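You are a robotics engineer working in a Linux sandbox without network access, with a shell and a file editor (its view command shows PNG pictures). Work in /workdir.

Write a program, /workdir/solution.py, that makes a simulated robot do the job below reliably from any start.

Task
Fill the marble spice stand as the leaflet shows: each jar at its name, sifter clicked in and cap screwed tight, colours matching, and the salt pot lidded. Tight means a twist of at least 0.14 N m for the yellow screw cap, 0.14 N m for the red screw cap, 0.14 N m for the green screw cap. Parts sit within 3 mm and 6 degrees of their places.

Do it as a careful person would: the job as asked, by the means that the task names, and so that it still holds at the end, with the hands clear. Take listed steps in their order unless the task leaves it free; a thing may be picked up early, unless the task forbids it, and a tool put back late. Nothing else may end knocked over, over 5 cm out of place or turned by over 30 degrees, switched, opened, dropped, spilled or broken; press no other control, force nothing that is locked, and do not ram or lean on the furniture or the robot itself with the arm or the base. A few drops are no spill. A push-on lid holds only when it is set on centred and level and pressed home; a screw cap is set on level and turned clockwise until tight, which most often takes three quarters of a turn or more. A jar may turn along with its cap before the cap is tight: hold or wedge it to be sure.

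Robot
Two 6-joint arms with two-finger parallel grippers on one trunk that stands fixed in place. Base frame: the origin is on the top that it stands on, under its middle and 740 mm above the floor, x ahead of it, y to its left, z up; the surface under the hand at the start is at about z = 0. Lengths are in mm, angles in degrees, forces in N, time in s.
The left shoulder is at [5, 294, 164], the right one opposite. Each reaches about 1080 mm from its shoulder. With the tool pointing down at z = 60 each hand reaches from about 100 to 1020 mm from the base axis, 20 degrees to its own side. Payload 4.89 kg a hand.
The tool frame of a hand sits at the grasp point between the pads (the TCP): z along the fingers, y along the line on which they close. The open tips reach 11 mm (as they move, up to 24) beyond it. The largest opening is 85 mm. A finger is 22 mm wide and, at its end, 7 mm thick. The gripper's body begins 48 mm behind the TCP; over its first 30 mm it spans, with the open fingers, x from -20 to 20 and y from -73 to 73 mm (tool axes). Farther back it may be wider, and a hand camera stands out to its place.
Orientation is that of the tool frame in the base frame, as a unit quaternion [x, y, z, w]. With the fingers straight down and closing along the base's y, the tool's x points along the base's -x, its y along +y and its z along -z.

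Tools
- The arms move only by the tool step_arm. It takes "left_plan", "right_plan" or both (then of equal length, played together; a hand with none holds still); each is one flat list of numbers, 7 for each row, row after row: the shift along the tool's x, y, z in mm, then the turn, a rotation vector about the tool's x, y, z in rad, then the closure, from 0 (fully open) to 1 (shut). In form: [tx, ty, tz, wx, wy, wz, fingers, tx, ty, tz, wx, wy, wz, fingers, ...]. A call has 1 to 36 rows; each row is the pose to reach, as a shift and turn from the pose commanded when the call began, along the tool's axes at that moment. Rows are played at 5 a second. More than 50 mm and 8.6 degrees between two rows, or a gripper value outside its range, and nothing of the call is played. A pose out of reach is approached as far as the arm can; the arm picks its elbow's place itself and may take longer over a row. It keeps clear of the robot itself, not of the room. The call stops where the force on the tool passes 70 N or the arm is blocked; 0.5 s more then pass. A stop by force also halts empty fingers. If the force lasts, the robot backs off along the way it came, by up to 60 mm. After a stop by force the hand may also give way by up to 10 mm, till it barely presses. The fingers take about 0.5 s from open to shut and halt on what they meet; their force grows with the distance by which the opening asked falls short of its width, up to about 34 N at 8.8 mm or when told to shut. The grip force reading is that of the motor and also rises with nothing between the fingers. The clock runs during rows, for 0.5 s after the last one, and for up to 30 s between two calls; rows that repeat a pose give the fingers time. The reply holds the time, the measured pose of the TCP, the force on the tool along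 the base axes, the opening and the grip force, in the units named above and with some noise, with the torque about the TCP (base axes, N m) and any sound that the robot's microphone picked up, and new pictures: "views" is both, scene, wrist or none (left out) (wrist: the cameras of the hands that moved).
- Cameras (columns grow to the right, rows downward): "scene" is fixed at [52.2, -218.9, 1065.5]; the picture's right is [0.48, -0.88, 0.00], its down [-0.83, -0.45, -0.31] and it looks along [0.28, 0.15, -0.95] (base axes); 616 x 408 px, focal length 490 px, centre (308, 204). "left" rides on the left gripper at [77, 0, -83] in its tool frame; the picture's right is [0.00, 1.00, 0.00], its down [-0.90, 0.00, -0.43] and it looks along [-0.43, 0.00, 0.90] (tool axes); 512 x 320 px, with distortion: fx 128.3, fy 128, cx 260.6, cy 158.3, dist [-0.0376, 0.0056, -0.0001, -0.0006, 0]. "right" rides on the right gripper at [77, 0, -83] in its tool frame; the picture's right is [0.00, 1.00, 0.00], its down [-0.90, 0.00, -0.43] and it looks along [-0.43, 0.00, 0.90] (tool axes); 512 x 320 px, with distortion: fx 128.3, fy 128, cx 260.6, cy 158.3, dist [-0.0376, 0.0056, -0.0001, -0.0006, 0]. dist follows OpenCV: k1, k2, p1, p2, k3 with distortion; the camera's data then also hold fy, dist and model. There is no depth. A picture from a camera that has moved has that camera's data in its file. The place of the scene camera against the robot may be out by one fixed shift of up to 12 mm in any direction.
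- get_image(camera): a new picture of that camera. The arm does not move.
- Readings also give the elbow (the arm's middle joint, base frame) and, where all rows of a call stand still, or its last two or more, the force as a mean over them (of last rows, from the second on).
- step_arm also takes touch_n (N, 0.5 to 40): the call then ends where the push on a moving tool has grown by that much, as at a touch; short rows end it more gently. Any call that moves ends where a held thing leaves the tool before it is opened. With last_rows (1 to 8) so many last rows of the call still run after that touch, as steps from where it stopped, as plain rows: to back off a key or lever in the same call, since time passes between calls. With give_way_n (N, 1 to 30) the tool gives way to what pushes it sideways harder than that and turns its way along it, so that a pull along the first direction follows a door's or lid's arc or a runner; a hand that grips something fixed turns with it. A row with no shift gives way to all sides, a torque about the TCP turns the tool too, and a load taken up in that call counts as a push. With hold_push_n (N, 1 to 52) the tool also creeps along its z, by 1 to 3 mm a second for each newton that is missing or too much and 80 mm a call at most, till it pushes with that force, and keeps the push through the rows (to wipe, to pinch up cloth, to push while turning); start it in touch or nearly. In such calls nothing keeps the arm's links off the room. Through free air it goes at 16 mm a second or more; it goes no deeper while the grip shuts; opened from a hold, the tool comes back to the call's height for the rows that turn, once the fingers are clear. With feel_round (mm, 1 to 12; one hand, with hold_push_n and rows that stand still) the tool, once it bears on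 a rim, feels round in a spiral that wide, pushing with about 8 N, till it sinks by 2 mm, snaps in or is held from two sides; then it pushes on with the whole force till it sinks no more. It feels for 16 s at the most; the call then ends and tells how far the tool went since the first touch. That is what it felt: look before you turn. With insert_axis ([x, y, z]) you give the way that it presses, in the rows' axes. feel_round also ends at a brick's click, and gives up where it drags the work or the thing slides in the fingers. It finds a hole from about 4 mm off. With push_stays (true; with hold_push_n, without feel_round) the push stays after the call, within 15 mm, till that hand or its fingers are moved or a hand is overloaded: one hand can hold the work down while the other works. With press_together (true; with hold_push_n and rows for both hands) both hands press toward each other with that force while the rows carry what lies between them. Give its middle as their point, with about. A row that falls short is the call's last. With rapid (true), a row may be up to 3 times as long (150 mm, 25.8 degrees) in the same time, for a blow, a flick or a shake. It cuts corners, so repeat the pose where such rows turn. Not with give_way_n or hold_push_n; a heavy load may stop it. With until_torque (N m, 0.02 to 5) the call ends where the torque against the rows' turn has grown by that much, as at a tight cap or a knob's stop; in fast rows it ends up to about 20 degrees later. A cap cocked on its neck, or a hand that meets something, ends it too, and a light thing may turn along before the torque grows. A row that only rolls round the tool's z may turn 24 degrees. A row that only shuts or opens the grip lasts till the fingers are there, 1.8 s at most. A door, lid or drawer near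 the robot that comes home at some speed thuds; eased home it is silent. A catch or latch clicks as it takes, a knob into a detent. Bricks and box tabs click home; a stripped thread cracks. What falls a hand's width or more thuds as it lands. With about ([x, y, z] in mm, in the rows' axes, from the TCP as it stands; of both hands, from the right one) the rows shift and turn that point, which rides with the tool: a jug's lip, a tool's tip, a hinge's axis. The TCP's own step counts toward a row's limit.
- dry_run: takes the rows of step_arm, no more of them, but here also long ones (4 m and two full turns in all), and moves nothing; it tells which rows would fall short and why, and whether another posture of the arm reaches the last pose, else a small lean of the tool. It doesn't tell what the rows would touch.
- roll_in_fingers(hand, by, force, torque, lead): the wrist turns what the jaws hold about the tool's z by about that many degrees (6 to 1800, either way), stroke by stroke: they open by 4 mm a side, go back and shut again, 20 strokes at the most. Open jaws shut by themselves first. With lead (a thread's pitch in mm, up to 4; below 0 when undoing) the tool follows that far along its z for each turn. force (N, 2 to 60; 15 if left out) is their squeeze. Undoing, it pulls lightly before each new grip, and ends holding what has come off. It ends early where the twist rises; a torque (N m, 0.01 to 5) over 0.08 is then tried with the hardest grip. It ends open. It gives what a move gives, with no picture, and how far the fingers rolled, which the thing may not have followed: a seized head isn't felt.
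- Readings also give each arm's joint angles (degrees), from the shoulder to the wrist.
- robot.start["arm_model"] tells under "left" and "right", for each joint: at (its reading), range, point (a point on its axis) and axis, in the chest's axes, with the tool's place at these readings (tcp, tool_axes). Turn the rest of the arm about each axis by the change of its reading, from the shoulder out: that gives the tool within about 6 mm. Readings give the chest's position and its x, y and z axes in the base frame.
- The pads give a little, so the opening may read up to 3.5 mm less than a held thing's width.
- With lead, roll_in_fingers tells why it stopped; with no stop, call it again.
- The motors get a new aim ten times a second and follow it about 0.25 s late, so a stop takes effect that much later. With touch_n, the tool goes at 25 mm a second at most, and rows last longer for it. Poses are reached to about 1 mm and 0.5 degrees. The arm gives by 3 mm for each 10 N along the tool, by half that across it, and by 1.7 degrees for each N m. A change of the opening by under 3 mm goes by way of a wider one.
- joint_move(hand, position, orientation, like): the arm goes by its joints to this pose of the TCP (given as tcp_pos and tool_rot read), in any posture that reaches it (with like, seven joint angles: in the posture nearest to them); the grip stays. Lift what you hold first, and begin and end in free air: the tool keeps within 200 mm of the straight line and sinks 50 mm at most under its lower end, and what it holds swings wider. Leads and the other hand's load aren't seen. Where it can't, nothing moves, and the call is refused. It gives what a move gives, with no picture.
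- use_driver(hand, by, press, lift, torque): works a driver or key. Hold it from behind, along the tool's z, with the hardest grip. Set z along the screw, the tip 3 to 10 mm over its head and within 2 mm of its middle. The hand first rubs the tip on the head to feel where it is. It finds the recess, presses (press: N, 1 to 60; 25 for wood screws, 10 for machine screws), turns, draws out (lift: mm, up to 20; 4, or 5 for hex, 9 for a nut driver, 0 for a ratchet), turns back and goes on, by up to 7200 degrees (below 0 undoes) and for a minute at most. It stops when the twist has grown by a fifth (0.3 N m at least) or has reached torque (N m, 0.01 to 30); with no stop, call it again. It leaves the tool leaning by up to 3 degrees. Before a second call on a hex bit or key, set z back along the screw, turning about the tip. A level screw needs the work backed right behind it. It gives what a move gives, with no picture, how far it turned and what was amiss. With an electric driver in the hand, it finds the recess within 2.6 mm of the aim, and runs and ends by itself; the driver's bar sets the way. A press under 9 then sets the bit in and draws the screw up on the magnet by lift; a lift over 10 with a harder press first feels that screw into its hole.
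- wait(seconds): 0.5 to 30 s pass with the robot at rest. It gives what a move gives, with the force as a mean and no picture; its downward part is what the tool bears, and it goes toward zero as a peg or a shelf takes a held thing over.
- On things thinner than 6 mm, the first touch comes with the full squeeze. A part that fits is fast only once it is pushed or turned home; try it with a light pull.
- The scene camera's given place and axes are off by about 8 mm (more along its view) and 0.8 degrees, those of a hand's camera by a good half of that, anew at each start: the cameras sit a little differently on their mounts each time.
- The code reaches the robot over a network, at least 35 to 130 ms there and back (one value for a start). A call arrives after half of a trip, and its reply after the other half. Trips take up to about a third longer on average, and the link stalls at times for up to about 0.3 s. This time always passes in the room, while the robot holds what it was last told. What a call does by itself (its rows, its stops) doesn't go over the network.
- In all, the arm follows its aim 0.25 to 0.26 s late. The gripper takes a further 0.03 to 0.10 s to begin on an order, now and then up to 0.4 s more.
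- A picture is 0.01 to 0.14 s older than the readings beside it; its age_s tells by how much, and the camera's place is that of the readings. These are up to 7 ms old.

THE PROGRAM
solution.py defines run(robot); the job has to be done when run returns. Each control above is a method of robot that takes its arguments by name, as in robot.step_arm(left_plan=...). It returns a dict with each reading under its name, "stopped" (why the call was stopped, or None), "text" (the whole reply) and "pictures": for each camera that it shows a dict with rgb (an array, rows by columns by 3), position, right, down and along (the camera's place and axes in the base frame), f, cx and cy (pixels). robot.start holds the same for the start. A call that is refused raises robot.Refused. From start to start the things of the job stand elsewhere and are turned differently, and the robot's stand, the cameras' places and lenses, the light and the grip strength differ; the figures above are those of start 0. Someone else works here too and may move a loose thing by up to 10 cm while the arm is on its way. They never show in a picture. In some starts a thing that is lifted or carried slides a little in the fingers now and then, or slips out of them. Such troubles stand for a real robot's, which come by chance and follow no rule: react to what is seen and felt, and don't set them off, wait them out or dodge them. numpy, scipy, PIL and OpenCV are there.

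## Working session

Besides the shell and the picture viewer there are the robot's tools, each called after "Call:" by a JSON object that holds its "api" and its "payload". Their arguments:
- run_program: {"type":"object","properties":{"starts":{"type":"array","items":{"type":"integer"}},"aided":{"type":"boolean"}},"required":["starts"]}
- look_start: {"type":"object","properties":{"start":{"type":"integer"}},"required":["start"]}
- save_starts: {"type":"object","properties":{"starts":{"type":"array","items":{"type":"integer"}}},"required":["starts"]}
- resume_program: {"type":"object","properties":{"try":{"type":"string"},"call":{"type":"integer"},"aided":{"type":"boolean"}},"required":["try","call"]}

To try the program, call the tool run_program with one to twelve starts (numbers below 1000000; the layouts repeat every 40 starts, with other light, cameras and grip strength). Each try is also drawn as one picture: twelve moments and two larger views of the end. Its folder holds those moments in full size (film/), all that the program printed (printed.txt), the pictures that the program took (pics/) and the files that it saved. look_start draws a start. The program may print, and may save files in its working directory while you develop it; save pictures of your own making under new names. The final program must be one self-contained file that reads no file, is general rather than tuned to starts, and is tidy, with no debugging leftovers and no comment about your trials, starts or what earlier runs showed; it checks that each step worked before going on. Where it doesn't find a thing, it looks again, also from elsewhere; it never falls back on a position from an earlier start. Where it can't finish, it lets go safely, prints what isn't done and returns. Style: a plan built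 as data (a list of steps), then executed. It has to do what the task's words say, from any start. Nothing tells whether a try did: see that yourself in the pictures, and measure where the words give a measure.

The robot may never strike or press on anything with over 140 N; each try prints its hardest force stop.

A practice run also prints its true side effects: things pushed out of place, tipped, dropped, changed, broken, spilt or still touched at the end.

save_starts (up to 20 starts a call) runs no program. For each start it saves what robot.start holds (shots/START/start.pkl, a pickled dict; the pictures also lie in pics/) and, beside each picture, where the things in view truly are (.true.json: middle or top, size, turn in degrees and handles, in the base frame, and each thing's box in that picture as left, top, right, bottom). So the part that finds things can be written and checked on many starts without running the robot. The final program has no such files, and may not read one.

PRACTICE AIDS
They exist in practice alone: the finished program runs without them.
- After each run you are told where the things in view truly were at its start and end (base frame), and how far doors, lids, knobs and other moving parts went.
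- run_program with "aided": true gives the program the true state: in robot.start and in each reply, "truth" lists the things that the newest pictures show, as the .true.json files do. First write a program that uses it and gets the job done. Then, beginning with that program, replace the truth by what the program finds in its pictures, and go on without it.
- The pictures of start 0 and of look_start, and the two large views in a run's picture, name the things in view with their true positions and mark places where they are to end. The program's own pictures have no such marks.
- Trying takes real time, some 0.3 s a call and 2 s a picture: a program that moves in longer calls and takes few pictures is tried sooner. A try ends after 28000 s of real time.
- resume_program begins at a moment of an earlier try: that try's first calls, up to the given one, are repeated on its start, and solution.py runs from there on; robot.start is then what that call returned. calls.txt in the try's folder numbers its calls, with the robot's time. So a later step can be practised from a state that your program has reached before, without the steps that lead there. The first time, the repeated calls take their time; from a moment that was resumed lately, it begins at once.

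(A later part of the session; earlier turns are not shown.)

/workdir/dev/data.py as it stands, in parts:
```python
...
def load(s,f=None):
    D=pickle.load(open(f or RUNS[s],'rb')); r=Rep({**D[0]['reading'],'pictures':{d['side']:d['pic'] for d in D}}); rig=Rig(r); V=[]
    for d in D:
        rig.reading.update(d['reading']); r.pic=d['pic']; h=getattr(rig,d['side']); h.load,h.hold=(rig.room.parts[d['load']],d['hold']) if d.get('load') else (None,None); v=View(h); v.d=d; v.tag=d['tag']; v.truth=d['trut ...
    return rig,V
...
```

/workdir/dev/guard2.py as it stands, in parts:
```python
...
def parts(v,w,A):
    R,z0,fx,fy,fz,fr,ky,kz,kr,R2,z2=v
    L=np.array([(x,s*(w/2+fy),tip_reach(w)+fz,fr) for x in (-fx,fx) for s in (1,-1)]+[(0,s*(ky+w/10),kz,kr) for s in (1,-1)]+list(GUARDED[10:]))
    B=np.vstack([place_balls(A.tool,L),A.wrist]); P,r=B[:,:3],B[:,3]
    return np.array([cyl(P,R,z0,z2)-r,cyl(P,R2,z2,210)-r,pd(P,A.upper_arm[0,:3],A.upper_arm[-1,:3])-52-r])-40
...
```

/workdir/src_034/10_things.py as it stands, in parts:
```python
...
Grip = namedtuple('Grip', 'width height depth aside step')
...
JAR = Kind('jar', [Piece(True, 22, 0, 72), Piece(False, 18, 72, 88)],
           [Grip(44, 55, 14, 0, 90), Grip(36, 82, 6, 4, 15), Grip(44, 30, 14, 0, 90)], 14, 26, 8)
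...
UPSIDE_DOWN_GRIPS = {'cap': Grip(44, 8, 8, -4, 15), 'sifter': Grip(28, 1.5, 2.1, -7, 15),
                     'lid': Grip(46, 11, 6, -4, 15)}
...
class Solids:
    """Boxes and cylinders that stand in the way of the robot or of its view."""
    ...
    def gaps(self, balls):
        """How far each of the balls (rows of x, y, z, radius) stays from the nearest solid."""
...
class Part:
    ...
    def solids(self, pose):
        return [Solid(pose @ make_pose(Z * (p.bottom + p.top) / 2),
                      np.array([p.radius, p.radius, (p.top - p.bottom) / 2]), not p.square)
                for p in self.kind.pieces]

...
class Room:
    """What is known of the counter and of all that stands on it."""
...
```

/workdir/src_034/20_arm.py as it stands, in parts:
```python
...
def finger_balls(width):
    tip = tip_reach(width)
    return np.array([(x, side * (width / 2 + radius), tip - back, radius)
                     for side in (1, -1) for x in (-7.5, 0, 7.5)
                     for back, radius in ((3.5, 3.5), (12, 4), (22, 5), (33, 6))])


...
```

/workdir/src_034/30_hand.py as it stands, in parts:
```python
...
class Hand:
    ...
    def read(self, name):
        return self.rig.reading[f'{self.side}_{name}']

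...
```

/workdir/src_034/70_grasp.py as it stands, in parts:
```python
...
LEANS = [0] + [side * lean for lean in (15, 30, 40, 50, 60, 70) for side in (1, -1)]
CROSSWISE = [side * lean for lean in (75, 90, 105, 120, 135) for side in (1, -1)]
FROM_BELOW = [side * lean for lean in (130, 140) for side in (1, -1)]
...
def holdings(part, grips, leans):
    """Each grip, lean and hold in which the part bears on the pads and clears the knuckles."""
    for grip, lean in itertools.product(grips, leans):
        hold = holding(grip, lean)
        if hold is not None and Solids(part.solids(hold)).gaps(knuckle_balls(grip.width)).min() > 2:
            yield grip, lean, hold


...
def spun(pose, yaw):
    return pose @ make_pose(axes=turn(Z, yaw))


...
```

```bash
cd /workdir; cat src/50_search.py src/55_edges.py
```

```text
# ----------------------------------------------------------------------- rough poses from colours

# A patch is a set of surface points with their normals and the gain for each paint seen on them.
# A sketch is a list of patches, and the corners of a body with the gains for paints just around it.
Patch = namedtuple('Patch', 'points normals gains')
Sketch = namedtuple('Sketch', 'patches corners around')
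# A clue is a spot or ring of paint at one of some heights; anchor is its place on the part's axis
# and tilts holds pairs of a tilt that goes with it and the step by which to try headings.
Clue = namedtuple('Clue', 'paint heights radius anchor tilts')


def patch(faces, **gains):
    """A patch from pairs of points and their normals."""
    faces = [np.broadcast_arrays(np.reshape(points, (-1, 3)), normals) for points, normals in faces]
    return Patch(*map(np.vstack, zip(*faces)), gains)


def jar_sketch(part):
    """A white neck, white labels with a coloured band, and the spice behind the glass."""
    def faces(heights):
        return [(grid([22], (-11, 0, 11), z) @ turn(Z, angle).T, turn(Z, angle) @ X)
                for z in heights for angle in (0, 90, 180, 270)]

    white, coloured = {'pale': 0.3, part.paint: -0.2}, {part.paint: 0.3, 'pale': -0.15}
    neck = [(ring(8) * 18 + Z * 80, ring(8)), (ring(10) * 17 + Z * 88, Z)]
    ends = [(ring(4) * 14, -Z), (ring(4, 0.5) * 26 + Z * 62, Z)]
    return Sketch([patch(neck, **white), patch(faces((40, 51)), **white),
                   patch(faces((59,)), **{part.colour: 0.3, 'pale': -0.15}),
                   patch(faces((12, 29, 67)) + ends, **coloured)],
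                  part.corners()[::2], {part.paint: -0.3, 'pale': -0.15})


def part_sketch(part):
    """The paint on a part's faces; all but the jars are of one colour, less the pot's gloss."""
    if part.kind is JAR:
        return jar_sketch(part)
    piece = part.widest
    rim = ring(12) * (piece.radius - 2.5)
    ends = rim if part.kind is POT else np.vstack([rim, ring(6) * piece.radius * 0.65])
    faces = [(ends + Z * piece.top, Z), (ends + Z * piece.bottom, -Z)]
    faces += [(ring(10) * p.radius + Z * z, ring(10))
              for p in part.kind.pieces for z in np.arange(p.bottom + 5, p.top - 3, 11)]
    gain = 1.3 if part.kind is POT else 1.0
    return Sketch([patch(faces, **{part.paint: gain})], part.corners(), {part.paint: -1})


def stand_sketch():
    """A white block with darker pockets and a coloured name strip beside each."""
    frame = [(grid(np.linspace(-145, 145, 9), [32], STAND_TOP), Z),
             (grid(np.linspace(-148, 148, 5), (-30, -10, 12), STAND_TOP), Z)]
    strips = [patch([(grid((x - 14, x, x + 14), [STRIP_Y], STAND_TOP), Z)], **{colour: 0.1})
              for colour, x in POCKETS.items()]
    pockets = patch([(grid(list(POCKETS.values()), (-8, 8), STAND_TOP), Z)], white=-0.2)
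    corners = np.array(list(itertools.product((-160, 160), (-45, 45), (0, STAND_TOP))), float)
    return Sketch([patch(frame, white=0.8), pockets] + strips, corners, {'white': -0.5})


def leaflet_sketch():
    """The white lower margins of the leaning leaflet, against the darker counter."""
    lean, half = turn(Y, LEAFLET_LEAN), LEAFLET_WIDTH / 2
    across = np.linspace(-1, 1, 11) * (half - 12)

    def face(ys, heights):
        return [(grid([0], ys, z) @ lean.T, lean @ -X) for z in heights]

    return Sketch([patch(face(across, [9]), white=0.5),
                   patch(face((half - 8, 8 - half), (20, 50, 80)), white=0.5),
                   patch([(grid([-12], across, 0), Z)], white=-0.5),
                   patch(face((half + 14, -half - 14), (10, 30, 50)), white=-0.5)], None, {})


def slab_sketch(half, height, paint):
    """A flat rectangle with the paint just inside its outline and none just outside."""
    outline = ring(40) / np.abs(ring(40)).max(axis=1, keepdims=True)
    return Sketch([patch([(outline * (half - side * inset) + Z * height, Z) for inset in (4, 12)],
                         **{paint: side}) for side in (1, -1)], None, {})


def likeness(views, sketch, poses):
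    """How well each of the poses makes the sketch agree with the views; 1 is a full match."""
    axes, origins = poses[:, :3, :3].transpose(0, 2, 1), poses[:, None, :3, 3]
    sums = np.zeros((2, len(sketch.patches) + 1, len(poses)))

    def add(index, view, pixels, weights, gains):
        weights = weights * pick_up(view.unblocked, pixels)
        values = sum(gain * pick_up(view.layer(paint), pixels) for paint, gain in gains.items())
        sums[:, index] += (weights * values).mean(axis=1), weights.mean(axis=1)

    for view in views:
        nearness = (300 / np.linalg.norm(view.eye - origins, axis=2)) ** 2
        for index, (points, normals, gains) in enumerate(sketch.patches):
            points = points @ axes + origins
            facing = (unit(view.eye - points) * (normals @ axes)).sum(axis=2)
            add(index, view, view.pixels(points), ramp(facing, 0.1, 0.6) * nearness, gains)
        if sketch.around:
            corners, out = view.pixels(sketch.corners @ axes + origins), ring(14)[:, :2]
            outline = np.take_along_axis(corners, (corners @ out.T).argmax(axis=1)[..., None], 1)
            outline = outline + 2.0 * out
            between = [outline + share * (np.roll(outline, 1, axis=1) - outline)
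                       for share in (0, 1 / 3, 2 / 3)]
            add(-1, view, np.hstack(between), nearness, sketch.around)
    return (sums[0] / (sums[1] + 0.02)).sum(axis=0)


def evolve(views, sketch, poses, spread, pivot=np.zeros(3), rounds=7):
    """Breed the best of the poses by ever smaller random changes; gives the pose and its score."""
    random = np.random.default_rng(0)
    poses = np.array(poses)
    scores = likeness(views, sketch, poses)
    for size in np.geomspace(1, 0.2, rounds):
        best = np.argsort(-scores)[:10]
        changes = random.normal(size=(120, 6)) * spread * size
        steps = np.tile(np.eye(4), (len(changes), 1, 1))
        steps[:, :3, :3] = Rotation.from_rotvec(np.radians(changes[:, 3:])).as_matrix()
        steps[:, :3, 3] = changes[:, :3] + pivot - steps[:, :3, :3] @ pivot
        young = np.repeat(poses[best], len(changes) // len(best), axis=0) @ steps
        poses = np.concatenate([poses[best], young])
        scores = np.r_[scores[best], likeness(views, sketch, young)]
    return poses[scores.argmax()], scores.max()


def mosaic(views, points, image_of):
    """The mean over the views of an image's values at a grid of points."""
    total, weight = np.zeros(points.shape[:2]), 0.05
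    for view in views:
        pixels = view.pixels(points)
        nearness = (300 / np.linalg.norm(points - view.eye, axis=2)) ** 2
        share = pick_up(view.unblocked, pixels) * nearness
        total, weight = total + share * pick_up(image_of(view), pixels), weight + share
    return total / weight


def clues(part):
    """What gives the part away when it stands or leans, and when it lies."""
    standing, lying = ((0, 360), (20, 45)), ((90, 15), (68, 30))
    if part.kind is JAR:
        return [Clue('pale', (88, 96), 17, 88, standing), Clue(part.paint, (35,), 0, 20, lying)]
    if part.kind is POT:
        return [Clue('blue', (55, 63), 20, 55, standing), Clue('blue', (30,), 0, 27, lying)]
    height = part.kind.grips[0].height
    return [Clue(part.paint, (height + 6,), 0, height, standing)]


def spots(views, clue, obstacles, near, count=6):
    """Places outside the obstacles where a spot or ring of the clue's paint stands out."""
    step = 4
    radii = np.hypot(*np.mgrid[-10:11, -10:11]) * step
    inner = np.exp(-((radii - clue.radius) / (4 if clue.radius else 14)) ** 2)
    outer = np.exp(-((radii - clue.radius) / (12 if clue.radius else 34)) ** 2)
    found = []
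    for z in clue.heights:
        points = grid(range(-60, 680, step), range(-660, 700, step), z)
        contrast = cv2.filter2D(mosaic(views, points, lambda view: view.layer(clue.paint)), -1,
                                inner / inner.sum() - outer / outer.sum())
        peaks = (contrast == cv2.dilate(contrast, np.ones((9, 9)))) & (contrast > 0.05)
        found += zip(contrast[peaks], points[peaks])
    chosen = []
    for _, point in sorted(found, key=lambda spot: -spot[0]):
        if (len(chosen) < count and obstacles.gaps(np.r_[point, 6][None])[0] > 0
                and (near is None or np.linalg.norm((point - near)[:2]) < 150)
                and all(np.linalg.norm((point - other)[:2]) > 25 for other in chosen)):
            chosen.append(point)
    return chosen


def resting_poses(part, clue, spot):
    """Poses in which the part might rest so that its clue shows at spot."""
    poses = []
    for tilt, step in clue.tilts:
        for yaw in range(0, 90, 15) if part.kind is JAR and tilt == 0 else range(0, 360, step):
            axes = turn(Z, yaw) @ turn(Y, tilt)
            pose = make_pose(spot - axes[:, 2] * clue.anchor, axes)
            pose = shifted(pose, Z * (BOARD_TOP / 2 - part.lowest(pose)))
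            poses += [pose] + [shifted(pose, way * (4 if clue.radius else 8)) for way in ring(5)]
    return poses


def surroundings(point, obstacles):
    """A point above this one, and those around it that lie outside the obstacles."""
    around = point + ring(6) * 25
    return np.vstack([point + Z * 25, around[obstacles.gaps(np.c_[around, np.zeros(6)]) > 2]])


def best_views(views, point, obstacles, count):
    """The nearest of the views that show the surroundings of point."""
    around = surroundings(point, obstacles)
    views = [view for view in views if view.sees(around, obstacles).mean() > 0.7]
    return sorted(views, key=lambda view: np.linalg.norm(view.eye - point))[:count]


def search_stand(views):
    """The pose on the counter that looks most like the stand, and how much."""
    random = np.random.default_rng(0)
    sketch = stand_sketch()
    poses = np.array([make_pose((x, y, 0), turn(Z, yaw)) for x, y, yaw in
                      random.uniform((130, -280, 0), (480, 300, 180), (3000, 3))])
    found = []
    for pose in poses[np.argsort(-likeness(views, sketch, poses))[:4]]:
        for yaw in (0, 180):
            starts = [pose @ make_pose(X * x, turn(Z, yaw)) for x in range(-90, 91, 15)]
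            found.append(evolve(views, sketch, starts, (14, 10, 0, 0, 0, 6)))
    return max(found, key=lambda match: match[1])


def search_level(views, sketch, xs, ys, yaws=(0,)):
    """The best pose for a thing that stands about square to the robot."""
    poses = [make_pose(point, turn(Z, yaw))
             for point in grid(xs, ys, 0).reshape(-1, 3) for yaw in yaws]
    return evolve(views, sketch, poses, (8, 8, 0, 0, 0, 4), rounds=9)


def search_wall(views, axis, along, beside):
    """Where a pale wall begins on the way along an axis (0 or 1) over a strip of the counter."""
    points = grid(beside, along, 0) if axis else grid(along, beside, 0)
    white = np.median(mosaic(views, points, lambda view: view.hsv[2]), axis=1 - axis)
    return along[gaussian_filter1d(np.log(white + 0.1), 2, order=1).argmax()]


# ------------------------------------------------------------------------- exact poses from edges

# An edge is a set of points with the direction that leads out of the shape; the cue weighs red,
# green and blue so that their sum drops on the way out.  A shape is a function that gives a
# thing's edges for an eye at a given place in the thing's frame.
Edges = namedtuple('Edges', 'points outward along cues')
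Sighting = namedtuple('Sighting', 'view points pixels normals share')

CUES = {'yellow': (0.5, 0.5, -1), 'red': (1, -0.5, -0.5), 'green': (-0.5, 1, -0.5),
        'blue': (-0.7, -0.3, 1), 'brown': (1, 0, -1), 'white': (0.1, 0.2, 0.7),
        'light': (0.35, 0.35, 0.2), 'deep': (0.14, 0.14, 0.08)}
FAINTEST_EDGE = 3.0


def edges_of(points, outward, along, cue):
    return Edges(*np.broadcast_arrays(points, outward, along, np.array(CUES[cue], float)))


def joined(edges):
    return Edges(*map(np.vstack, zip(*edges)))


def rectangle_edges(middle, a, b, counts, cue):
    """The sides of the rectangle middle +- a +- b, without their ends."""
    return joined([edges_of(middle + side * out + np.linspace(-1, 1, count + 2)[1:-1, None] * along,
                            side * unit(out), unit(along), cue)
                   for along, out, count in ((a, b, counts[0]), (b, a, counts[1]))
                   for side in (1, -1)])


def stand_edges(eye):
    top = Z * STAND_TOP
    return joined([rectangle_edges(top, X * STAND_HALF[0], Y * STAND_HALF[1], (36, 12), 'white')]
                  + [rectangle_edges(top + (x, STRIP_Y, 0), X * STRIP_HALF[0], Y * STRIP_HALF[1],
                                     (7, 2), colour) for colour, x in POCKETS.items()])


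def stand_ends(eye):
    """Those edges of the stand that tell its place lengthwise."""
    edges = stand_edges(eye)
    return Edges(*(field[np.abs(edges.outward[:, 0]) > 0.5] for field in edges))


def drum_edges(eye, piece, cue):
    """The outline of a cylinder as seen from eye, and the rim of its top where that is lit."""
    out = ring(36)
    along, near = np.cross(Z, out), out @ eye > piece.radius
    edges = []
    for z, up in ((piece.top, 1), (piece.bottom, -1)):
        rim = out * piece.radius + Z * z
        if (eye[2] - z) * up < 0:
            edges.append(edges_of(rim[near], Z * up, along[near], cue))
        else:
            edges.append(edges_of(rim[~near], out[~near], along[~near], cue))
            if up > 0:
                edges.append(edges_of(rim[near], out[near], along[near], 'light'))
    spread = np.degrees(np.arccos(min(piece.radius / np.hypot(*eye[:2]), 1)))
    heights = np.arange(piece.bottom + 3, piece.top - 2, 4.0)[:, None]
    for angle in (spread, -spread) if spread > 25 else ():
        side = turn(Z, heading(eye) + angle) @ X
        edges.append(edges_of(side * piece.radius + Z * heights, side, Z, cue))
    return joined(edges)


def jar_edges(eye):
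    """The white neck and the white fields of the labels."""
    body, neck = JAR.pieces
    edges = [drum_edges(eye, neck, 'white')]
    if eye[2] > neck.top + 20:
        out = ring(24)
        edges.append(edges_of(out * NECK_BORE + Z * neck.top, -out, np.cross(Z, out), 'white'))
    for out in ring(4):
        middle = out * body.radius + Z * LABEL_HEIGHT
        if unit(eye - middle) @ out > 0.2:
            edges.append(rectangle_edges(middle, np.cross(Z, out) * LABEL_HALF[0],
                                         Z * LABEL_HALF[1], (12, 4), 'white'))
    edges = joined(edges)
    core = Solids([box((-20, -20, 0), (20, 20, body.top - 5)), rod(Z * 70, Z * 85, NECK_BORE - 1)])
    return Edges(*(field[~core.hide(eye, edges.points)] for field in edges))


def pot_edges(eye):
    """The rim of the pot; its glossy wall counts only where it is seen from the side."""
    wall, out = POT.pieces[0], ring(30)
    if unit(eye - Z * wall.top)[2] < 0.6:
        return drum_edges(eye, wall, 'blue')
    along, far = np.cross(Z, out), out @ eye < wall.radius
    rim, bore = out * wall.radius + Z * wall.top, out * POT_BORE + Z * wall.top
    return joined([edges_of(rim, out, along, 'white'),
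                   edges_of(rim[far], out[far], along[far], 'blue'),
                   edges_of(bore[far], -out[far], along[far], 'white'),
                   edges_of(bore[~far], -out[~far], along[~far], 'blue')])


def part_edges(part, eye):
    """The edges of a part that stand out when it is seen from eye, in its own frame."""
    if part.kind in (JAR, POT):
        return jar_edges(eye) if part.kind is JAR else pot_edges(eye)
    edges = []
    for piece in part.kind.pieces:
        outline = drum_edges(eye, piece, part.colour)
        others = [rod(Z * p.bottom, Z * p.top, p.radius) for p in part.kind.pieces if p != piece]
        if others:
            beside = outline.points + 1.5 * outline.outward
            lost = Solids(others).hide(eye, eye + 2 * (beside - eye))
            if piece == part.widest:
                lost &= outline.points[:, 2] != piece.top
                lost |= Solids(others).hide(eye, outline.points)
            outline = Edges(*(field[~lost] for field in outline))
        edges.append(outline)
    return joined(edges)


def underside_edges(part, eye):
    """The rim of a cap's hollow, or of the plug of a sifter or lid."""
    out = ring(30)
    if part.kind is CAP:
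        return edges_of(out * CAP_BORE, -out, np.cross(Z, out), 'deep')
    return edges_of(out * part.kind.pieces[0].radius, out, np.cross(Z, out), 'light')


def sight(view, shape, pose, reach, obstacles):
    """Look for the edges of shape up to reach pixels beside where pose puts them."""
    edges = shape(apply(inverse(pose), view.eye))
    seen = view.sees(apply(pose, edges.points), obstacles)
    points, outward, along, cues = (field[seen] for field in edges)
    if len(points) < 8:
        return None
    pixels, beside, ahead = view.pixels(apply(pose, [points, points + outward, points + along]))
    normals = unit(ahead - pixels) @ [[0, 1], [-1, 0]]
    normals *= np.sign(((beside - pixels) * normals).sum(axis=1, keepdims=True))
    offsets = np.arange(-reach - 2, reach + 2.01, 0.25)
    probes = (pixels[:, None] + offsets[:, None] * normals[:, None]).astype(np.float32)
    colours = cv2.remap(view.rgb, probes, None, cv2.INTER_CUBIC, borderMode=cv2.BORDER_REPLICATE)
    drop = -4 * gaussian_filter1d((colours * cues[:, None]).sum(axis=2), 2, axis=1, order=1)
    inner = drop[:, 8:-8]
    peaks = (inner >= drop[:, 7:-9]) & (inner > drop[:, 9:-7]) & (inner > FAINTEST_EDGE)
    best = (peaks * inner * (1 - 0.6 * (offsets[8:-8] / reach) ** 2)).argmax(axis=1) + 8
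    found = peaks.any(axis=1)
    before, at, after = (drop[found, best[found] + i] for i in (-1, 0, 1))
    offset = offsets[best[found]] + 0.125 * (before - after) / (before - 2 * at + after)
    return Sighting(view, points[found], pixels[found] + offset[:, None] * normals[found],
                    normals[found], 1 / len(points))


def sight_all(views, shape, pose, reach, obstacles):
    sightings = (sight(view, shape, pose, reach, obstacles) for view in views)
    return [sighting for sighting in sightings if sighting]


def misfit(sighting, pose, mount=None):
    pixels = sighting.view.pixels(apply(pose, sighting.points), mount)
    return ((pixels - sighting.pixels) * sighting.normals).sum(axis=1)


def support(views, shape, pose, obstacles):
    """For each view, the share of the visible edges that lie right where pose puts them."""
    return [(np.abs(misfit(sighting, pose)) < 0.8).sum() * sighting.share
            for sighting in sight_all(views, shape, pose, 2.5, obstacles)]


def agreement(views, shape, pose, obstacles=None):
    return np.mean(support(views, shape, pose, obstacles) or [0])


def robust_step(residuals, prior, scale):
    """The parameters that make residuals small, heeding outliers little and prior lightly."""
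    values = np.zeros(len(prior))
    start = residuals(values)
    slope = np.array([(residuals(step) - start) / 0.01 for step in 0.01 * np.eye(len(prior))]).T
    for _ in range(8):
        weighted = slope.T / (1 + ((start + slope @ values) / scale) ** 2)
        values = -np.linalg.solve(weighted @ slope + np.diag(prior), weighted @ start)
    return values


def fit_edges(views, shape, pose, free, obstacles=None, reaches=(4, 3, 2, 2, 1.5, 1.5)):
    """Move pose till the edges match; free lists the ways it may move, along its own axes."""
    ways = np.eye(6)[list(free)]
    for reach in reaches:
        sightings = sight_all(views, shape, pose, reach, obstacles)
        if sum(len(s.points) for s in sightings) < 8:
            break
        pivot = make_pose(Z * np.vstack([s.points for s in sightings])[:, 2].mean())

        def moved(values):
            return pose @ pivot @ small_pose(values @ ways) @ inverse(pivot)

        pose = moved(robust_step(lambda v: np.concatenate([misfit(s, moved(v)) for s in sightings]),
                                 ways @ [1, 1, 1, 3, 3, 3] * reach ** 3 / 200, reach / 4))
    return pose


def calibrate(hand, views, stand, obstacles):
    """Find how the hand's camera sits on its mount, from views of the stand; gives the stand."""
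    ways = np.eye(6)[[0, 1, 5]]
    for reach in (9, 7, 5, 4, 3, 2, 1.5, 1.5):
        sightings = sight_all(views, stand_edges, stand, reach, obstacles)
        step = robust_step(lambda v: np.concatenate(
            [misfit(s, stand @ small_pose(v[6:] @ ways), hand.mount + v[:6]) for s in sightings]),
            np.r_[np.full(3, 0.05), np.full(3, 2.0), np.full(3, 0.01)], reach / 5)
        hand.mount += step[:6]
        stand = stand @ small_pose(step[6:] @ ways)
    return stand
```

```bash
cd /workdir; cat mk.sh lg.sh dev/ed.py dev/data.py dev/load.py dev/forty.sh dev/feas.py; ls runs | tail -30; ls dev
```

```text
# dev build with logging hooks
cd /workdir; { cat src/*.py; echo; echo "_HOOKS=r'''"; cat dev/hooks.py; echo "'''"; cat dev/log.py; [ -n "$1" ] && cat $1; } > solution.py; python3 -c "import ast;ast.parse(open('solution.py').read())"
# lg.sh run from-pattern lines
sed -E 's/stopped in row [0-9]+ \([a-z]+ hand\): the force on the tool changed by as much as was asked[^[]*/touch /; s/\{"(left|right).*//' runs/$1/log.txt | awk -v p="$2" 'f||$0~p{f=1;print}' | head -${3:-40} | cut -c1-${4:-220}
def sub(p,*pairs):
    p='/workdir/src/'+p; s=open(p).read()
    for a,b in zip(pairs[::2],pairs[1::2]):
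        assert s.count(a)==1,(p,a,s.count(a))
        s=s.replace(a,b)
    open(p,'w').write(s)
import os
exec(open('/workdir/dev/load.py').read()); exec(open('/workdir/dev/fake.py').read())
from mont import mont
RUNS={int(f.split('start')[1].split('/')[0]):f for f in sorted(glob.glob('/workdir/runs/01[13]_*/data.pkl'))}
class Rep(Fake):
    def get_image(s,camera): return {'pictures':{camera:s.pic}}
def load(s,f=None):
    D=pickle.load(open(f or RUNS[s],'rb')); r=Rep({**D[0]['reading'],'pictures':{d['side']:d['pic'] for d in D}}); rig=Rig(r); V=[]
    for d in D:
        rig.reading.update(d['reading']); r.pic=d['pic']; h=getattr(rig,d['side']); h.load,h.hold=(rig.room.parts[d['load']],d['hold']) if d.get('load') else (None,None); v=View(h); v.d=d; v.tag=d['tag']; v.truth=d['truth']; V.append(v)
    return rig,V
def tr(v,name): return v.truth.get(NAMES.get(name,name))
def crop(v,p,r=40,z=3,draw=None):
    u=v.pixels(np.array(p,float)); M=np.array([[z,0,z*(r-u[0])],[0,z,z*(r-u[1])]])
    im=cv2.warpAffine(np.clip(v.rgb,0,255).astype(np.uint8),M,(int(2*r*z),int(2*r*z)),flags=cv2.INTER_CUBIC)
    for pts,c in draw or []:
        for q in pts: cv2.circle(im,tuple(int(x*8) for x in M@[*q,1]),8,c,-1,shift=3)
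    return im
def loadc(s):
    rig,V=load(s); M=pickle.load(open('/workdir/dev/mounts.pkl','rb'))
    for h in rig.hands: h.mount[:]=M[s,h.side]
    return rig,V
def samp(v,P):
    m=v.pixels(P).astype(np.float32); return cv2.remap(v.rgb,m,None,cv2.INTER_CUBIC)
def tpose(v,n):
    r=Room(); room_from_truth(r,v.truth); return r.parts[n].pose
def setup(s):
    rig,V=loadc(s); W=[v for v in V if v.tag=='survey']; room=rig.room; T=V[-1].truth
    room_from_truth(room,T); room.left_wall=search_wall(W,1,range(540,900,5),range(150,550,20))
    room.boards={side:make_pose((*T[n]['centre'][:2],0),turn(Z,T[n]['yaw']+90)) for side,n in (('left','beige jar board'),('right','grey cap board'))}
    return rig,V,W
def replay(run,i=None):
    """rig + views of a logged run; room and parts as they were at view i"""
    D=pickle.load(open(f'/workdir/runs/{run}/data.pkl','rb'))
    for d in D: d['pic']['rgb']=cv2.imdecode(d['pic']['rgb'],1)
    if os.environ.get('FX'):
        for d in D: im=d['pic']['rgb'].astype(np.float32); d['pic']['rgb']=np.clip(eval(os.environ['FX']),0,255).astype(np.uint8)
    r=Rep({**D[0]['reading'],'pictures':{d['side']:d['pic'] for d in D}}); rig=Rig(r); V=[]; room=rig.room
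    def at(d):
        rig.reading.update(d['reading']); r.st.update(d['reading']); r.pic=d['pic']; h=getattr(rig,d['side'])
        for g in rig.hands: g.width=g.opening=min(g.read('grip_width'),85); g.load=None
        h.load,h.hold=(room.parts[d['load']],d['hold']) if d.get('load') else (None,None); h.grip=d["grip"] and (Grip(*d["grip"]) if len(d["grip"])==5 else Grip(*d["grip"][:3],4*(d["grip"][2]<10),d["grip"][3])); return h
    for d in D:
        h=at(d); v=View(h); v.d=d; v.tag=d['tag']; v.truth=d['truth']; V.append(v)
    for h in rig.hands: h.mount[:]=[d['mount'] for d in D if d['side']==h.side][-1]
    def goto(i):
        d=D[i]; h=at(d); vars(room).update(d['room'])
        for n,(p,f,t) in d['parts'].items(): q=room.parts[n]; q.pose,q.flat,q.fitted=p,f,t
        return h
    rig.goto=goto
    if i is not None: goto(i)
    return rig,V
def show(v,p,pose,r=28,z=5,shape=None,ob=None):
    shape=shape or partial(part_edges,p); e=shape(apply(inverse(pose),v.eye)); P=apply(pose,e.points); P=P[v.sees(P,ob)]
    s=sight(v,shape,pose,2.5,ob); d=[(v.pixels(P),(255,0,255))] if len(P) else []
    if s: d.append((s.pixels,(0,255,255)))
    return crop(v,apply(pose,Z*(p.height/2 if p else 40)),r=r,z=z,draw=d)
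import glob,sys,os,pickle,time
sys.path.insert(0,'/workdir')
for f in sorted(glob.glob('/workdir/src/*.py')): exec(compile(open(f).read(),f,'exec'))
np.set_printoptions(precision=2,suppress=True,linewidth=200)
export OMP_NUM_THREADS=1 OPENBLAS_NUM_THREADS=1; python3 $1 $(seq 0 19) > /tmp/o1 2>&1 & python3 $1 $(seq 20 39) >/tmp/o2 2>&1; wait; cat /tmp/o1 /tmp/o2
exec(open('dev/data.py').read())
import json
def full_truth(s):
    T=truth(s)
    for k in RUNS:
        if k%40==s:
            T0=pickle.load(open(RUNS[k],'rb'))[9]['truth']; T={**T0,**T}
    return T
def fake_rig(s):
    st=pickle.load(open(f'shots/{s}/start.pkl','rb')); rig=Rig(Fake(st)); room=rig.room; T=full_truth(s); room_from_truth(room,T)
    for side,n in (('left','beige jar board'),('right','grey cap board')):
        room.boards[side]=make_pose((*T[n]['centre'][:2],0),turn(Z,T[n]['yaw']+90)) if n in T else make_pose((1320,330,0))
    W=[t['centre'] for f in glob.glob(f'shots/{s}/pics/*.true.json') for t in json.load(open(f))['things'] if t['name']=='whiting steak']
    y=np.mean(W,axis=0)[1] if W else room.boards['left'][1,3]+200
    y=max(420,20+50*round((y-20)/50)) if W else y
    room.dish=make_pose((616,y,0)); room.left_wall=y+165
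    for p in room.parts.values():
        if p.pose is not None:
            p.flat=tilt_of(p.pose)<2.5
            L=pickle.load(open('dev/lying.pkl','rb'))
            if (s,p.name) in L: p.pose=L[s,p.name]
            elif not p.flat:
                m=p.middle; b=room.beside_boards(np.array([m,m+X,m+Y])); d=np.array([b[1]-b[0],b[2]-b[0],0])
                R=turn(np.cross(Z,d)+1e-6*X,tilt_of(p.pose))@turn(Z,heading(p.pose[:3,0])); p.pose=make_pose(m-R[:,2]*p.height/2,R)
                p.pose=shifted(p.pose,-Z*min(p.lowest(p.pose),0))
    for h in rig.hands: rig.robot.put(h.side,make_pose((400,-300*MIRROR[h.side][1],340),pointing_down(0)))
    rig.reading.update(rig.robot.st)
    return rig
if __name__=='__main__':
  for s in [int(a) for a in sys.argv[1:]]:
    rig=fake_rig(s); room=rig.room; o=[]; t0=time.time()
    for p in (p for step in PLAN for p in sorted((room.parts[n] for n in step.parts),key=lambda p:0 if p.pose is None else min(h.distance_to(p.middle) for h in rig.hands))):
        tag=p.name[:3]+p.kind.name[0]
        if p.pose is None: pass
        else:
            for _ in range(4):
                try:
                    g,direct=choose_grasp(rig,p); h=g.hand; back=standoff(p,g.hold)
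                    h.set_fingers(g.opening); top,before,pose=way_in(h,g.pose,back); h.travel(top,[before,pose]); h.slide(before); h.slide(pose); h.set_fingers(g.grip.width)
                    h.load,h.grip,h.hold=p,g.grip,g.hold; h.withdraw(back)
                    if direct:
                        P=seat_pose(h,p,g.grip,g.hold); h.travel(h.raised(P)); h.slide(P); release(h); h.withdraw(); break
                    P=rest_pose(g.hand,p,g.grip,g.hold)
                    if P is None: P=rest_pose(g.hand,p,g.grip,g.hold,90)
                    h.travel(h.raised(P),way_in(h,P,back)); h.slide(P); release(h,16); h.withdraw(back)
                except Trouble as e: o.append(f'{tag} {e}'); [setattr(h,'load',None) for h in rig.hands]; break
                lean=180-tilt_of(g.hold)
                if lean>45 or p.kind.grips.index(g.grip): o.append(f'{tag}({g.hand.side[0]} l{lean:.0f}'+['',' neck',' low'][p.kind.grips.index(g.grip)]+')')
                p.flat=tilt_of(p.pose)<1
            else: o.append(tag+' NOSEAT')
        p.fitted=True; p.pose=room.seat(p)
    (o or time.time()-t0>30) and print(s,' '.join(o),f'{time.time()-t0:.0f}s',flush=True)
032_start34
032_start36
032_start39
032_start47
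032_start48
032_start59
032_start62
032_start69
032_start70
032_start77
033_start40
033_start44
033_start45
033_start49
033_start52
033_start56
033_start60
033_start64
034_start322
034_start326
034_start327
034_start332
034_start335
034_start339
034_start341
034_start344
034_start346
034_start355
034_start357
034_start358
boards.py
cal.py
cast.py
d1.py
d2.py
d3.py
data.py
dry.py
e1.py
e2.py
e3.py
e4.py
e5.py
e6.py
ed.py
fake.py
feas.py
flat.py
forty.sh
guard.py
guard2.py
hold.py
hooks.py
hub.py
hues.py
hues2.py
jars.py
kin0.py
load.py
log.py
lying.pkl
mounts.pkl
moves.py
near.py
near2.py
rand.py
rand2.py
reg.py
reg.sh
regshow.py
state.py
stress.py
t1.py
two.sh
under.py
unused.py
vis0.py
x1.py
x2.py
x3.py
x5.py
xbase.py
```

```bash
cd /workdir; cat dev/log.py dev/hooks.py; df -h /workdir | tail -1; free -m
```

```text
# ---- development hooks: log only, never change what the program does
import pickle, time, traceback, functools
np.set_printoptions(precision=1, suppress=True, linewidth=200)
_N = {'turmeric jar':'square turmeric jar','paprika jar':'square paprika jar','parsley jar':'square parsley jar','yellow cap':'yellow screw cap','red cap':'red screw cap','green cap':'green screw cap'}
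class _G: part=None; rig=None; T={}; D=[]; depth=0; stack=[]; f=None; calls=0; fresh=set()
def _log(*a):
    _G.f.write(f'{_G.rig.reading["t"]:6.1f} #{_G.calls:<4}' + '  '*_G.depth + ' '.join(str(x) for x in a) + '\n'); _G.f.flush()
def _err(part, pose):
    t=_G.T.get(_N.get(part.name,part.name))
    if not t or pose is None: return ''
    m=apply(pose,Z*part.height/2); s=f'err {m-t["centre"]} tilt {tilt_of(pose):.1f}/{t["tilt"]}'
    if part.kind is JAR and t['tilt']<10: s+=f' dyaw {wrapped(heading(pose[:3,0])-t["yaw"],90):.1f}'
    return s+('' if t['name'] in _G.fresh else ' (old)')
def _serr():
    t=_G.T.get('marble spice stand'); s=_G.rig.room.stand
    return f'stand err {s[:2,3]-t["centre"][:2]} {wrapped(heading(s[:3,0])-t["yaw"]):.1f}' if t and s is not None else ''
_call=Rig.call
def _c(self, control, **k):
    _G.rig=self; _G.calls+=1
    r=_call(self, control, **k)
    if r.get('truth'):
        _G.fresh={t['name'] for t in r['truth']}
        for t in r['truth']: _G.T[t['name']]=t
    txt=r.get('text','')
    heard=[l for l in txt.split('\n') if 'heard' in l and 'nothing' not in l]
    heard+=['LEANT '+a for a in r if 'leant' in a]
    opts={a:b for a,b in k.items() if 'plan' not in a and a!='camera'}
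    heard+=[l[:260] for l in txt.split('\n') if 'short' in l and control=='step_arm']
    if r.get('stopped') or heard or control not in ('step_arm','get_image') or set(opts)-{'touch_n'}:
        side=k.get('hand') or ('left' if 'left_plan' in k else 'right')
        st=str(r.get('stopped')); st='touch' if 'changed by as much as was asked' in st else st[:200]
        _log('>',side[0],' '.join(f'{a}={b}' for a,b in opts.items() if a!='hand'),'|',st,*heard,np.array(r[side+'_tcp_pos']),'F',np.array(r[side+'_contact_force']),'w',r[side+'_grip_width'],{a:b for a,b in r.items() if not a.startswith(("left","right","chest","stopped")) and a not in('text','pictures','truth','t','stopped','heard')} or '')
    return r
Rig.call=_c
_vinit=View.__init__
def _v(self, hand):
    _vinit(self, hand); rig=hand.rig; room=rig.room; self.index=len(_G.D)
    pic=dict(rig.reading['pictures'][hand.side]); pic['rgb']=cv2.imencode('.png',np.asarray(pic['rgb']))[1]
    _G.D.append(dict(part=_G.part,tag='/'.join(_G.stack),side=hand.side,reading={k:v for k,v in rig.reading.items() if k not in('pictures','arm_model','text','truth')},pic=pic,truth=dict(_G.T),
        load=hand.load and hand.load.name,hold=hand.hold,grip=hand.grip and tuple(hand.grip),mount=hand.mount.copy(),call=_G.calls,
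        room=dict(stand=room.stand,leaflet=room.leaflet,dish=room.dish,boards=dict(room.boards),left_wall=room.left_wall,back_wall=room.back_wall,play=dict(room.play)),parts={n:(p.pose,p.flat,p.fitted) for n,p in room.parts.items()}))
View.__init__=_v
def _wrap(name, after=None, before=None):
    if name not in globals(): return
    f=globals()[name]
    @functools.wraps(f)
    def g(*a, **k):
        if name=='attempt': _G.part=a[2].name
        if before: _log(name, before(*a, **k)); _G.depth+=1
        _G.stack.append(name); t0=time.process_time()
        try: r=f(*a, **k)
        except Trouble as e:
            if not getattr(e,'seen',0): e.seen=1; _log('TROUBLE in',name,':',e,*[f"{h.side[0]} {h.pose[:3,3]} F {np.array(h.read('contact_force'))} w {h.width}" for h in _G.rig.hands])
            raise
        finally: _G.stack.pop(); _G.depth-=bool(before)
        msg=after and after(r, *a, **k)
        if msg: _log(name, f'v{len(_G.D)-1}', msg)
        return r
    globals()[name]=g
exec(_HOOKS)
_run=run
def run(robot):
    _G.f=open('log.txt','w')
    try: _run(robot)
    except Exception: traceback.print_exc(); _G.f.write(traceback.format_exc())
    finally:
        _log('END cpu',round(time.process_time()),'views',len(_G.D)); pickle.dump(_G.D,open('data.pkl','wb'))
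_wrap('get_bearings', lambda r,rig: _serr()+''.join(f'\n        {p.name}: {None if p.pose is None else p.middle} flat {p.flat} {_err(p,p.pose)}' for p in rig.room.parts.values()))
_wrap('attempt', None, lambda rig,skill,p: '=========== '+p.name)
_wrap('survey')
_wrap('inspect', lambda r,rig,p: f'{r} {p.middle} flat {p.flat} {_err(p,p.pose)}')
_wrap('search_around', None, lambda rig,p: p.name)
_wrap('search_everywhere', None, lambda rig,p: p.name)
_wrap('find_stand', None, lambda *a: '')
_wrap('take', lambda r,p,g: f'done w {g.hand.width}', lambda p,g: f'{g.hand.side} grip {g.grip.width} open {g.opening} lean {180-tilt_of(g.hold):.0f} tooltilt {180-tilt_of(g.pose):.0f} yaw {yaw_of(g.pose):.0f}')
_wrap('track_part', lambda r,v,room,p,pose,*a,**k: f'{p.name} agreed {r[1]:.2f} moved {r[0][:3,3]-pose[:3,3]} {_err(p,r[0])}')
_wrap('track_stand', lambda r,*a,**k: f'{r} {_serr()}')
_wrap('check_hold', lambda r,h,v: f'{_err(h.load,v.tool@h.hold)} gripz {inverse(h.hold)[2,3]:.1f}')
_wrap('set_down', None, lambda h,*a: '')
_wrap('release', lambda r,h,*a: f'{h.pose[:3,3]}')
_wrap('press', lambda r,*a: f'{r}')
_wrap('locate_stand', lambda r,*a: f'{r} {_serr()}')
_wrap('adopt', lambda r,m: f'{m.part.name} score {m.score:.2f} {m.part.middle} {_err(m.part,m.pose)}' if 'review' in _G.stack or 'search_around' in _G.stack else None)
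_wrap('review')
_wrap('look_at_seat')
_wrap('set_on')
_wrap('draw_out', None, lambda rig,p: p.name)
/dev/vda        252G  4.1G   78G   5% /
               total        used        free      shared  buff/cache   available
Mem:            3984         352        2093          13        1779        3631
Swap:              0           0           0
```

```bash
cd /workdir; cat > /tmp/h1.py <<'E'
exec(open('dev/load.py').read())
room=Room()
for n in ('turmeric jar','salt pot','yellow cap','yellow sifter','salt pot lid'):
    p=room.parts[n]
    grips=list(p.kind.grips)+([UPSIDE_DOWN_GRIPS[p.kind.name]] if p.kind.name in UPSIDE_DOWN_GRIPS else [])
    if p.kind is JAR: grips+=[Grip(36,84,6,4,15),Grip(36,86,6,4,15)]
    for g in grips:
        o=[]
        for grip,lean,hold in holdings(p,[g],[l for l in LEANS+CROSSWISE+FROM_BELOW if l>=0]):
            worst=[Solids(p.solids(spun(hold,y))).gaps(finger_balls(grip.width)).min() for y in range(0,90,grip.step)]
            o.append(f'{lean}:{worst[0]:.1f}/{min(worst):.1f}')
        print(n,tuple(g),' '.join(o))
E
python3 /tmp/h1.py; sh lg.sh 034_start341 'neck\|grip 36' 5; grep -n "take \|TROUBLE" runs/034_start341/log.txt | cut -c1-220 | head -30
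```

```text
turmeric jar (44, 55, 14, 0, 90) 0:0.0/0.0 15:0.0/0.0 30:0.0/0.0 40:0.0/0.0 50:0.0/0.0 60:0.0/0.0 70:-0.0/-0.0 75:0.0/0.0 90:0.0/0.0 105:0.0/0.0 120:0.0/0.0
turmeric jar (36, 82, 6, 4, 15) 0:0.0/-0.0 15:0.2/0.2 30:0.1/0.1 40:0.1/0.1 50:0.0/0.0 60:0.0/0.0 70:0.0/0.0 75:0.1/0.1 90:0.1/0.1 105:-2.3/-2.5 120:-4.0/-6.5 135:-4.0/-7.3 130:-4.0/-7.6
turmeric jar (44, 30, 14, 0, 90) 60:0.0/0.0 70:-0.0/-0.0 75:0.0/0.0 90:0.0/0.0 105:0.0/0.0 120:0.0/0.0 135:0.0/0.0 130:0.0/0.0 140:0.0/0.0
turmeric jar (36, 84, 6, 4, 15) 0:0.0/-0.0 15:0.2/0.2 30:0.1/0.1 40:0.1/0.1 50:0.0/0.0 60:0.0/0.0 70:0.0/0.0 75:0.1/0.1 90:0.1/0.1 105:-1.9/-1.9 120:-4.0/-4.5 135:-4.0/-7.3 130:-4.0/-6.6
turmeric jar (36, 86, 6, 4, 15) 0:0.0/-0.0 15:0.2/0.2 30:0.1/0.1 40:0.1/0.1 50:0.0/0.0 60:0.0/0.0 70:0.0/0.0 75:0.1/0.1 90:0.1/0.1 105:-0.8/-0.8 120:-4.0/-4.0 135:-4.0/-5.4 130:-4.0/-4.6
salt pot (44, 43, 12, 0, 15) 0:0.0/-0.0 15:0.0/-0.0 30:0.0/0.0 40:0.0/0.0 50:0.0/0.0 60:0.0/0.0 70:-0.0/-0.0 75:0.0/-0.0 90:0.0/-0.0 105:0.0/-0.0 120:0.0/0.0 135:0.0/0.0 130:0.0/0.0 140:0.0/0.0
yellow cap (44, 12, 8, 4, 15) 0:0.0/-0.0 15:0.1/0.1 30:0.0/0.0 40:0.0/0.0 50:0.0/0.0 60:0.0/0.0 70:0.1/0.1 75:0.2/0.2 90:0.3/0.3 105:0.2/0.2 120:0.1/0.1 135:0.0/0.0 130:0.0/0.0 140:0.0/0.0
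yellow cap (44, 8, 8, -4, 15) 0:0.0/-0.0 15:0.1/0.1 30:0.0/0.0 40:0.0/0.0 50:0.0/0.0 60:0.1/0.1 70:0.1/0.1 75:0.2/0.2 90:0.3/0.3 105:0.2/0.2 120:0.0/0.0 135:0.0/0.0 130:0.0/0.0 140:0.0/0.0
yellow sifter (36, 8.5, 3.7, 4, 15) 0:0.0/-0.0 15:0.3/0.3 30:0.2/0.2 40:0.3/0.3 135:0.4/0.4 140:0.3/0.3
yellow sifter (28, 1.5, 2.1, -7, 15) 0:-2.6/-2.6 15:-2.8/-2.8 30:-3.4/-3.4 40:-3.0/-3.0 50:-2.6/-2.6 60:-2.2/-2.2 70:-1.3/-1.3 75:-0.6/-0.6 90:0.1/0.1 105:0.1/0.1 120:0.1/0.1 135:0.1/0.1 130:0.1/0.1 140:0.0/0.0
salt pot lid (18, 23.5, 7, 4, 15) 0:0.0/0.0 15:0.2/0.2 30:0.1/0.1 40:0.0/0.0 50:0.0/0.0 60:0.1/0.1 70:0.2/0.2 75:0.2/0.2 90:0.5/0.5 105:-2.8/-2.8 120:-6.0/-6.0 135:-7.1/-7.1 130:-7.9/-7.9 140:-6.5/-6.5
salt pot lid (46, 11, 6, -4, 15) 0:0.0/0.0 15:0.2/0.2 30:0.3/0.3 40:0.2/0.2 50:0.2/0.2 60:0.2/0.2 70:0.2/0.2 75:0.2/0.2 90:0.2/0.2 105:0.2/0.2 120:0.1/0.1 135:0.1/0.1 130:0.1/0.1 140:0.1/0.1
 123.2 #52    take left grip 36 open 60 lean 105 tooltilt 21 yaw 177
 135.1 #56      track_part v23 parsley jar agreed 0.57 moved [-0.7 -0.2 -0.7] err [-0.5  0.3 -0.7] tilt 90.3/90
 145.4 #64      TROUBLE in take : the fingers have not closed on the parsley jar as they should l [115.8 251.6  38.7] F [-0.7  0.6  3.5] w 45.9 r [ 301.3 -299.9  259.5] F [1.  0.2 0.3] w 85.0
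 159.3 #69  attempt =========== parsley jar
 169.4 #75    inspect v26 True [155.7 252.1  22.5] flat False err [-0.3  0.1  0.5] tilt 90.3/90
15: 123.2 #52    take left grip 36 open 60 lean 105 tooltilt 21 yaw 177
17: 145.4 #64      TROUBLE in take : the fingers have not closed on the parsley jar as they should l [115.8 251.6  38.7] F [-0.7  0.6  3.5] w 45.9 r [ 301.3 -299.9  259.5] F [1.  0.2 0.3] w 85.0
20: 169.4 #75    take left grip 36 open 60 lean 105 tooltilt 21 yaw 1
22: 185.9 #83      TROUBLE in take : the fingers have not closed on the parsley jar as they should l [118.4 246.6  40.5] F [-1.   0.3  3.8] w 44.9 r [ 439.2 -418.9  300.2] F [0.4 0.3 0.6] w 85.0
25: 202.9 #92    take left grip 36 open 60 lean 105 tooltilt 21 yaw -176
27: 221.8 #100     TROUBLE in take : the fingers have not closed on the parsley jar as they should l [120.9 243.1  38.5] F [-0.5  0.2  1.1] w 45.5 r [ 439.2 -418.9  300.2] F [-0.1 -0.3 -0.7] w 85.0
30: 239.3 #110   take left grip 44 open 68 lean 0 tooltilt 0 yaw -11
32: 254.7 #118   take v35 done w 44.0
42: 286.8 #138   take left grip 44 open 68 lean 0 tooltilt 0 yaw -42
44: 300.3 #146   take v42 done w 44.2
54: 373.4 #195   take left grip 36 open 60 lean 105 tooltilt 21 yaw 9
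56: 393.8 #206     TROUBLE in take : the fingers have not closed on the parsley jar as they should l [123.3 238.8  39. ] F [-1.5  0.5  2.8] w 44.9 r [ 299.7 -298.9  260.4] F [-1.1 -0.3 -0.1] w 85.0
59: 413.6 #216   take left grip 44 open 68 lean 120 tooltilt 30 yaw -167
61: 435.3 #225   take v67 done w 43.7
67: 464.2 #239   take left grip 44 open 68 lean 30 tooltilt 60 yaw 29
69: 484.4 #248   take v72 done w 43.9
75: 510.6 #261   take left grip 44 open 68 lean 0 tooltilt 0 yaw -30
77: 525.0 #270   take v77 done w 44.0
87: 550.4 #287   TROUBLE in inspect : the right arm was held up: None l [ 269.7 -100.6  152.2] F [ 0.3 -0.2  0. ] w 56.9 r [ 227.8 -620.8  135.7] F [0.5 0.  0.3] w 85.0
90: 564.5 #295   take right grip 36 open 60 lean 30 tooltilt 30 yaw -42
92: 579.6 #304   take v86 done w 35.9
98: 601.0 #317   take right grip 36 open 60 lean 0 tooltilt 0 yaw -5
100: 618.0 #329   take v91 done w 35.8
111: 643.0 #349   take right grip 36 open 60 lean 30 tooltilt 16 yaw 36
113: 657.8 #358   take v97 done w 35.3
119: 678.4 #371   take right grip 36 open 60 lean 0 tooltilt 0 yaw 45
121: 691.8 #379   take v102 done w 35.7
132: 716.3 #399   take right grip 36 open 60 lean 15 tooltilt 15 yaw 18
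134: 733.2 #410   take v108 done w 36.0
140: 753.5 #423   take right grip 36 open 60 lean 0 tooltilt 0 yaw 75awk: warning: escape sequence `\|' treated as plain `|'
```

```bash
cd /workdir; grep -h "take .*grip 36.*lean" runs/*/log.txt | grep -v "lean 0 " | cut -c1-120 | wc -l; for f in runs/*/log.txt; do awk -v f=$f '/attempt ====/{p=$0} /take .*grip 36/{ if (p ~ /jar/) {print f, $0; getline; getline; print "     ", substr($0,1,150)} }' $f; done | cut -c1-170
```

```text
160
runs/032_start59/log.txt  116.3 #51    take left grip 36 open 60 lean 15 tooltilt 15 yaw -93
       135.6 #63    take v23 done w 35.9
runs/033_start52/log.txt  110.5 #51    take left grip 36 open 60 lean 30 tooltilt 30 yaw 1
       125.7 #60    take v23 done w 35.8
runs/033_start52/log.txt  138.3 #69    take left grip 36 open 60 lean 40 tooltilt 40 yaw 31
       153.1 #78    take v27 done w 35.5
runs/033_start64/log.txt  162.1 #79    take left grip 36 open 60 lean 75 tooltilt 22 yaw 66
       178.1 #87    take v31 done w 35.6
runs/033_start64/log.txt  243.1 #114   take left grip 36 open 60 lean 90 tooltilt 15 yaw -180
       259.6 #122   take v44 done w 35.6
runs/034_start322/log.txt  124.2 #52    take left grip 36 open 60 lean 30 tooltilt 30 yaw -53
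       141.6 #64    take v23 done w 36.1
runs/034_start326/log.txt  117.3 #51    take left grip 36 open 60 lean 90 tooltilt 15 yaw -9
       133.6 #59    take v23 done w 35.6
runs/034_start332/log.txt  119.9 #51    take left grip 36 open 60 lean 30 tooltilt 30 yaw 1
       134.6 #60    take v23 done w 36.3
runs/034_start341/log.txt  123.2 #52    take left grip 36 open 60 lean 105 tooltilt 21 yaw 177
       145.4 #64      TROUBLE in take : the fingers have not closed on the parsley jar as they should l [115.8 251.6  38.7] F [-0.7  0.6  3.5] w 45.9 r [ 30
runs/034_start341/log.txt  169.4 #75    take left grip 36 open 60 lean 105 tooltilt 21 yaw 1
       185.9 #83      TROUBLE in take : the fingers have not closed on the parsley jar as they should l [118.4 246.6  40.5] F [-1.   0.3  3.8] w 44.9 r [ 43
runs/034_start341/log.txt  202.9 #92    take left grip 36 open 60 lean 105 tooltilt 21 yaw -176
       221.8 #100     TROUBLE in take : the fingers have not closed on the parsley jar as they should l [120.9 243.1  38.5] F [-0.5  0.2  1.1] w 45.5 r [ 43
runs/034_start341/log.txt  373.4 #195   take left grip 36 open 60 lean 105 tooltilt 21 yaw 9
       393.8 #206     TROUBLE in take : the fingers have not closed on the parsley jar as they should l [123.3 238.8  39. ] F [-1.5  0.5  2.8] w 44.9 r [ 29
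```

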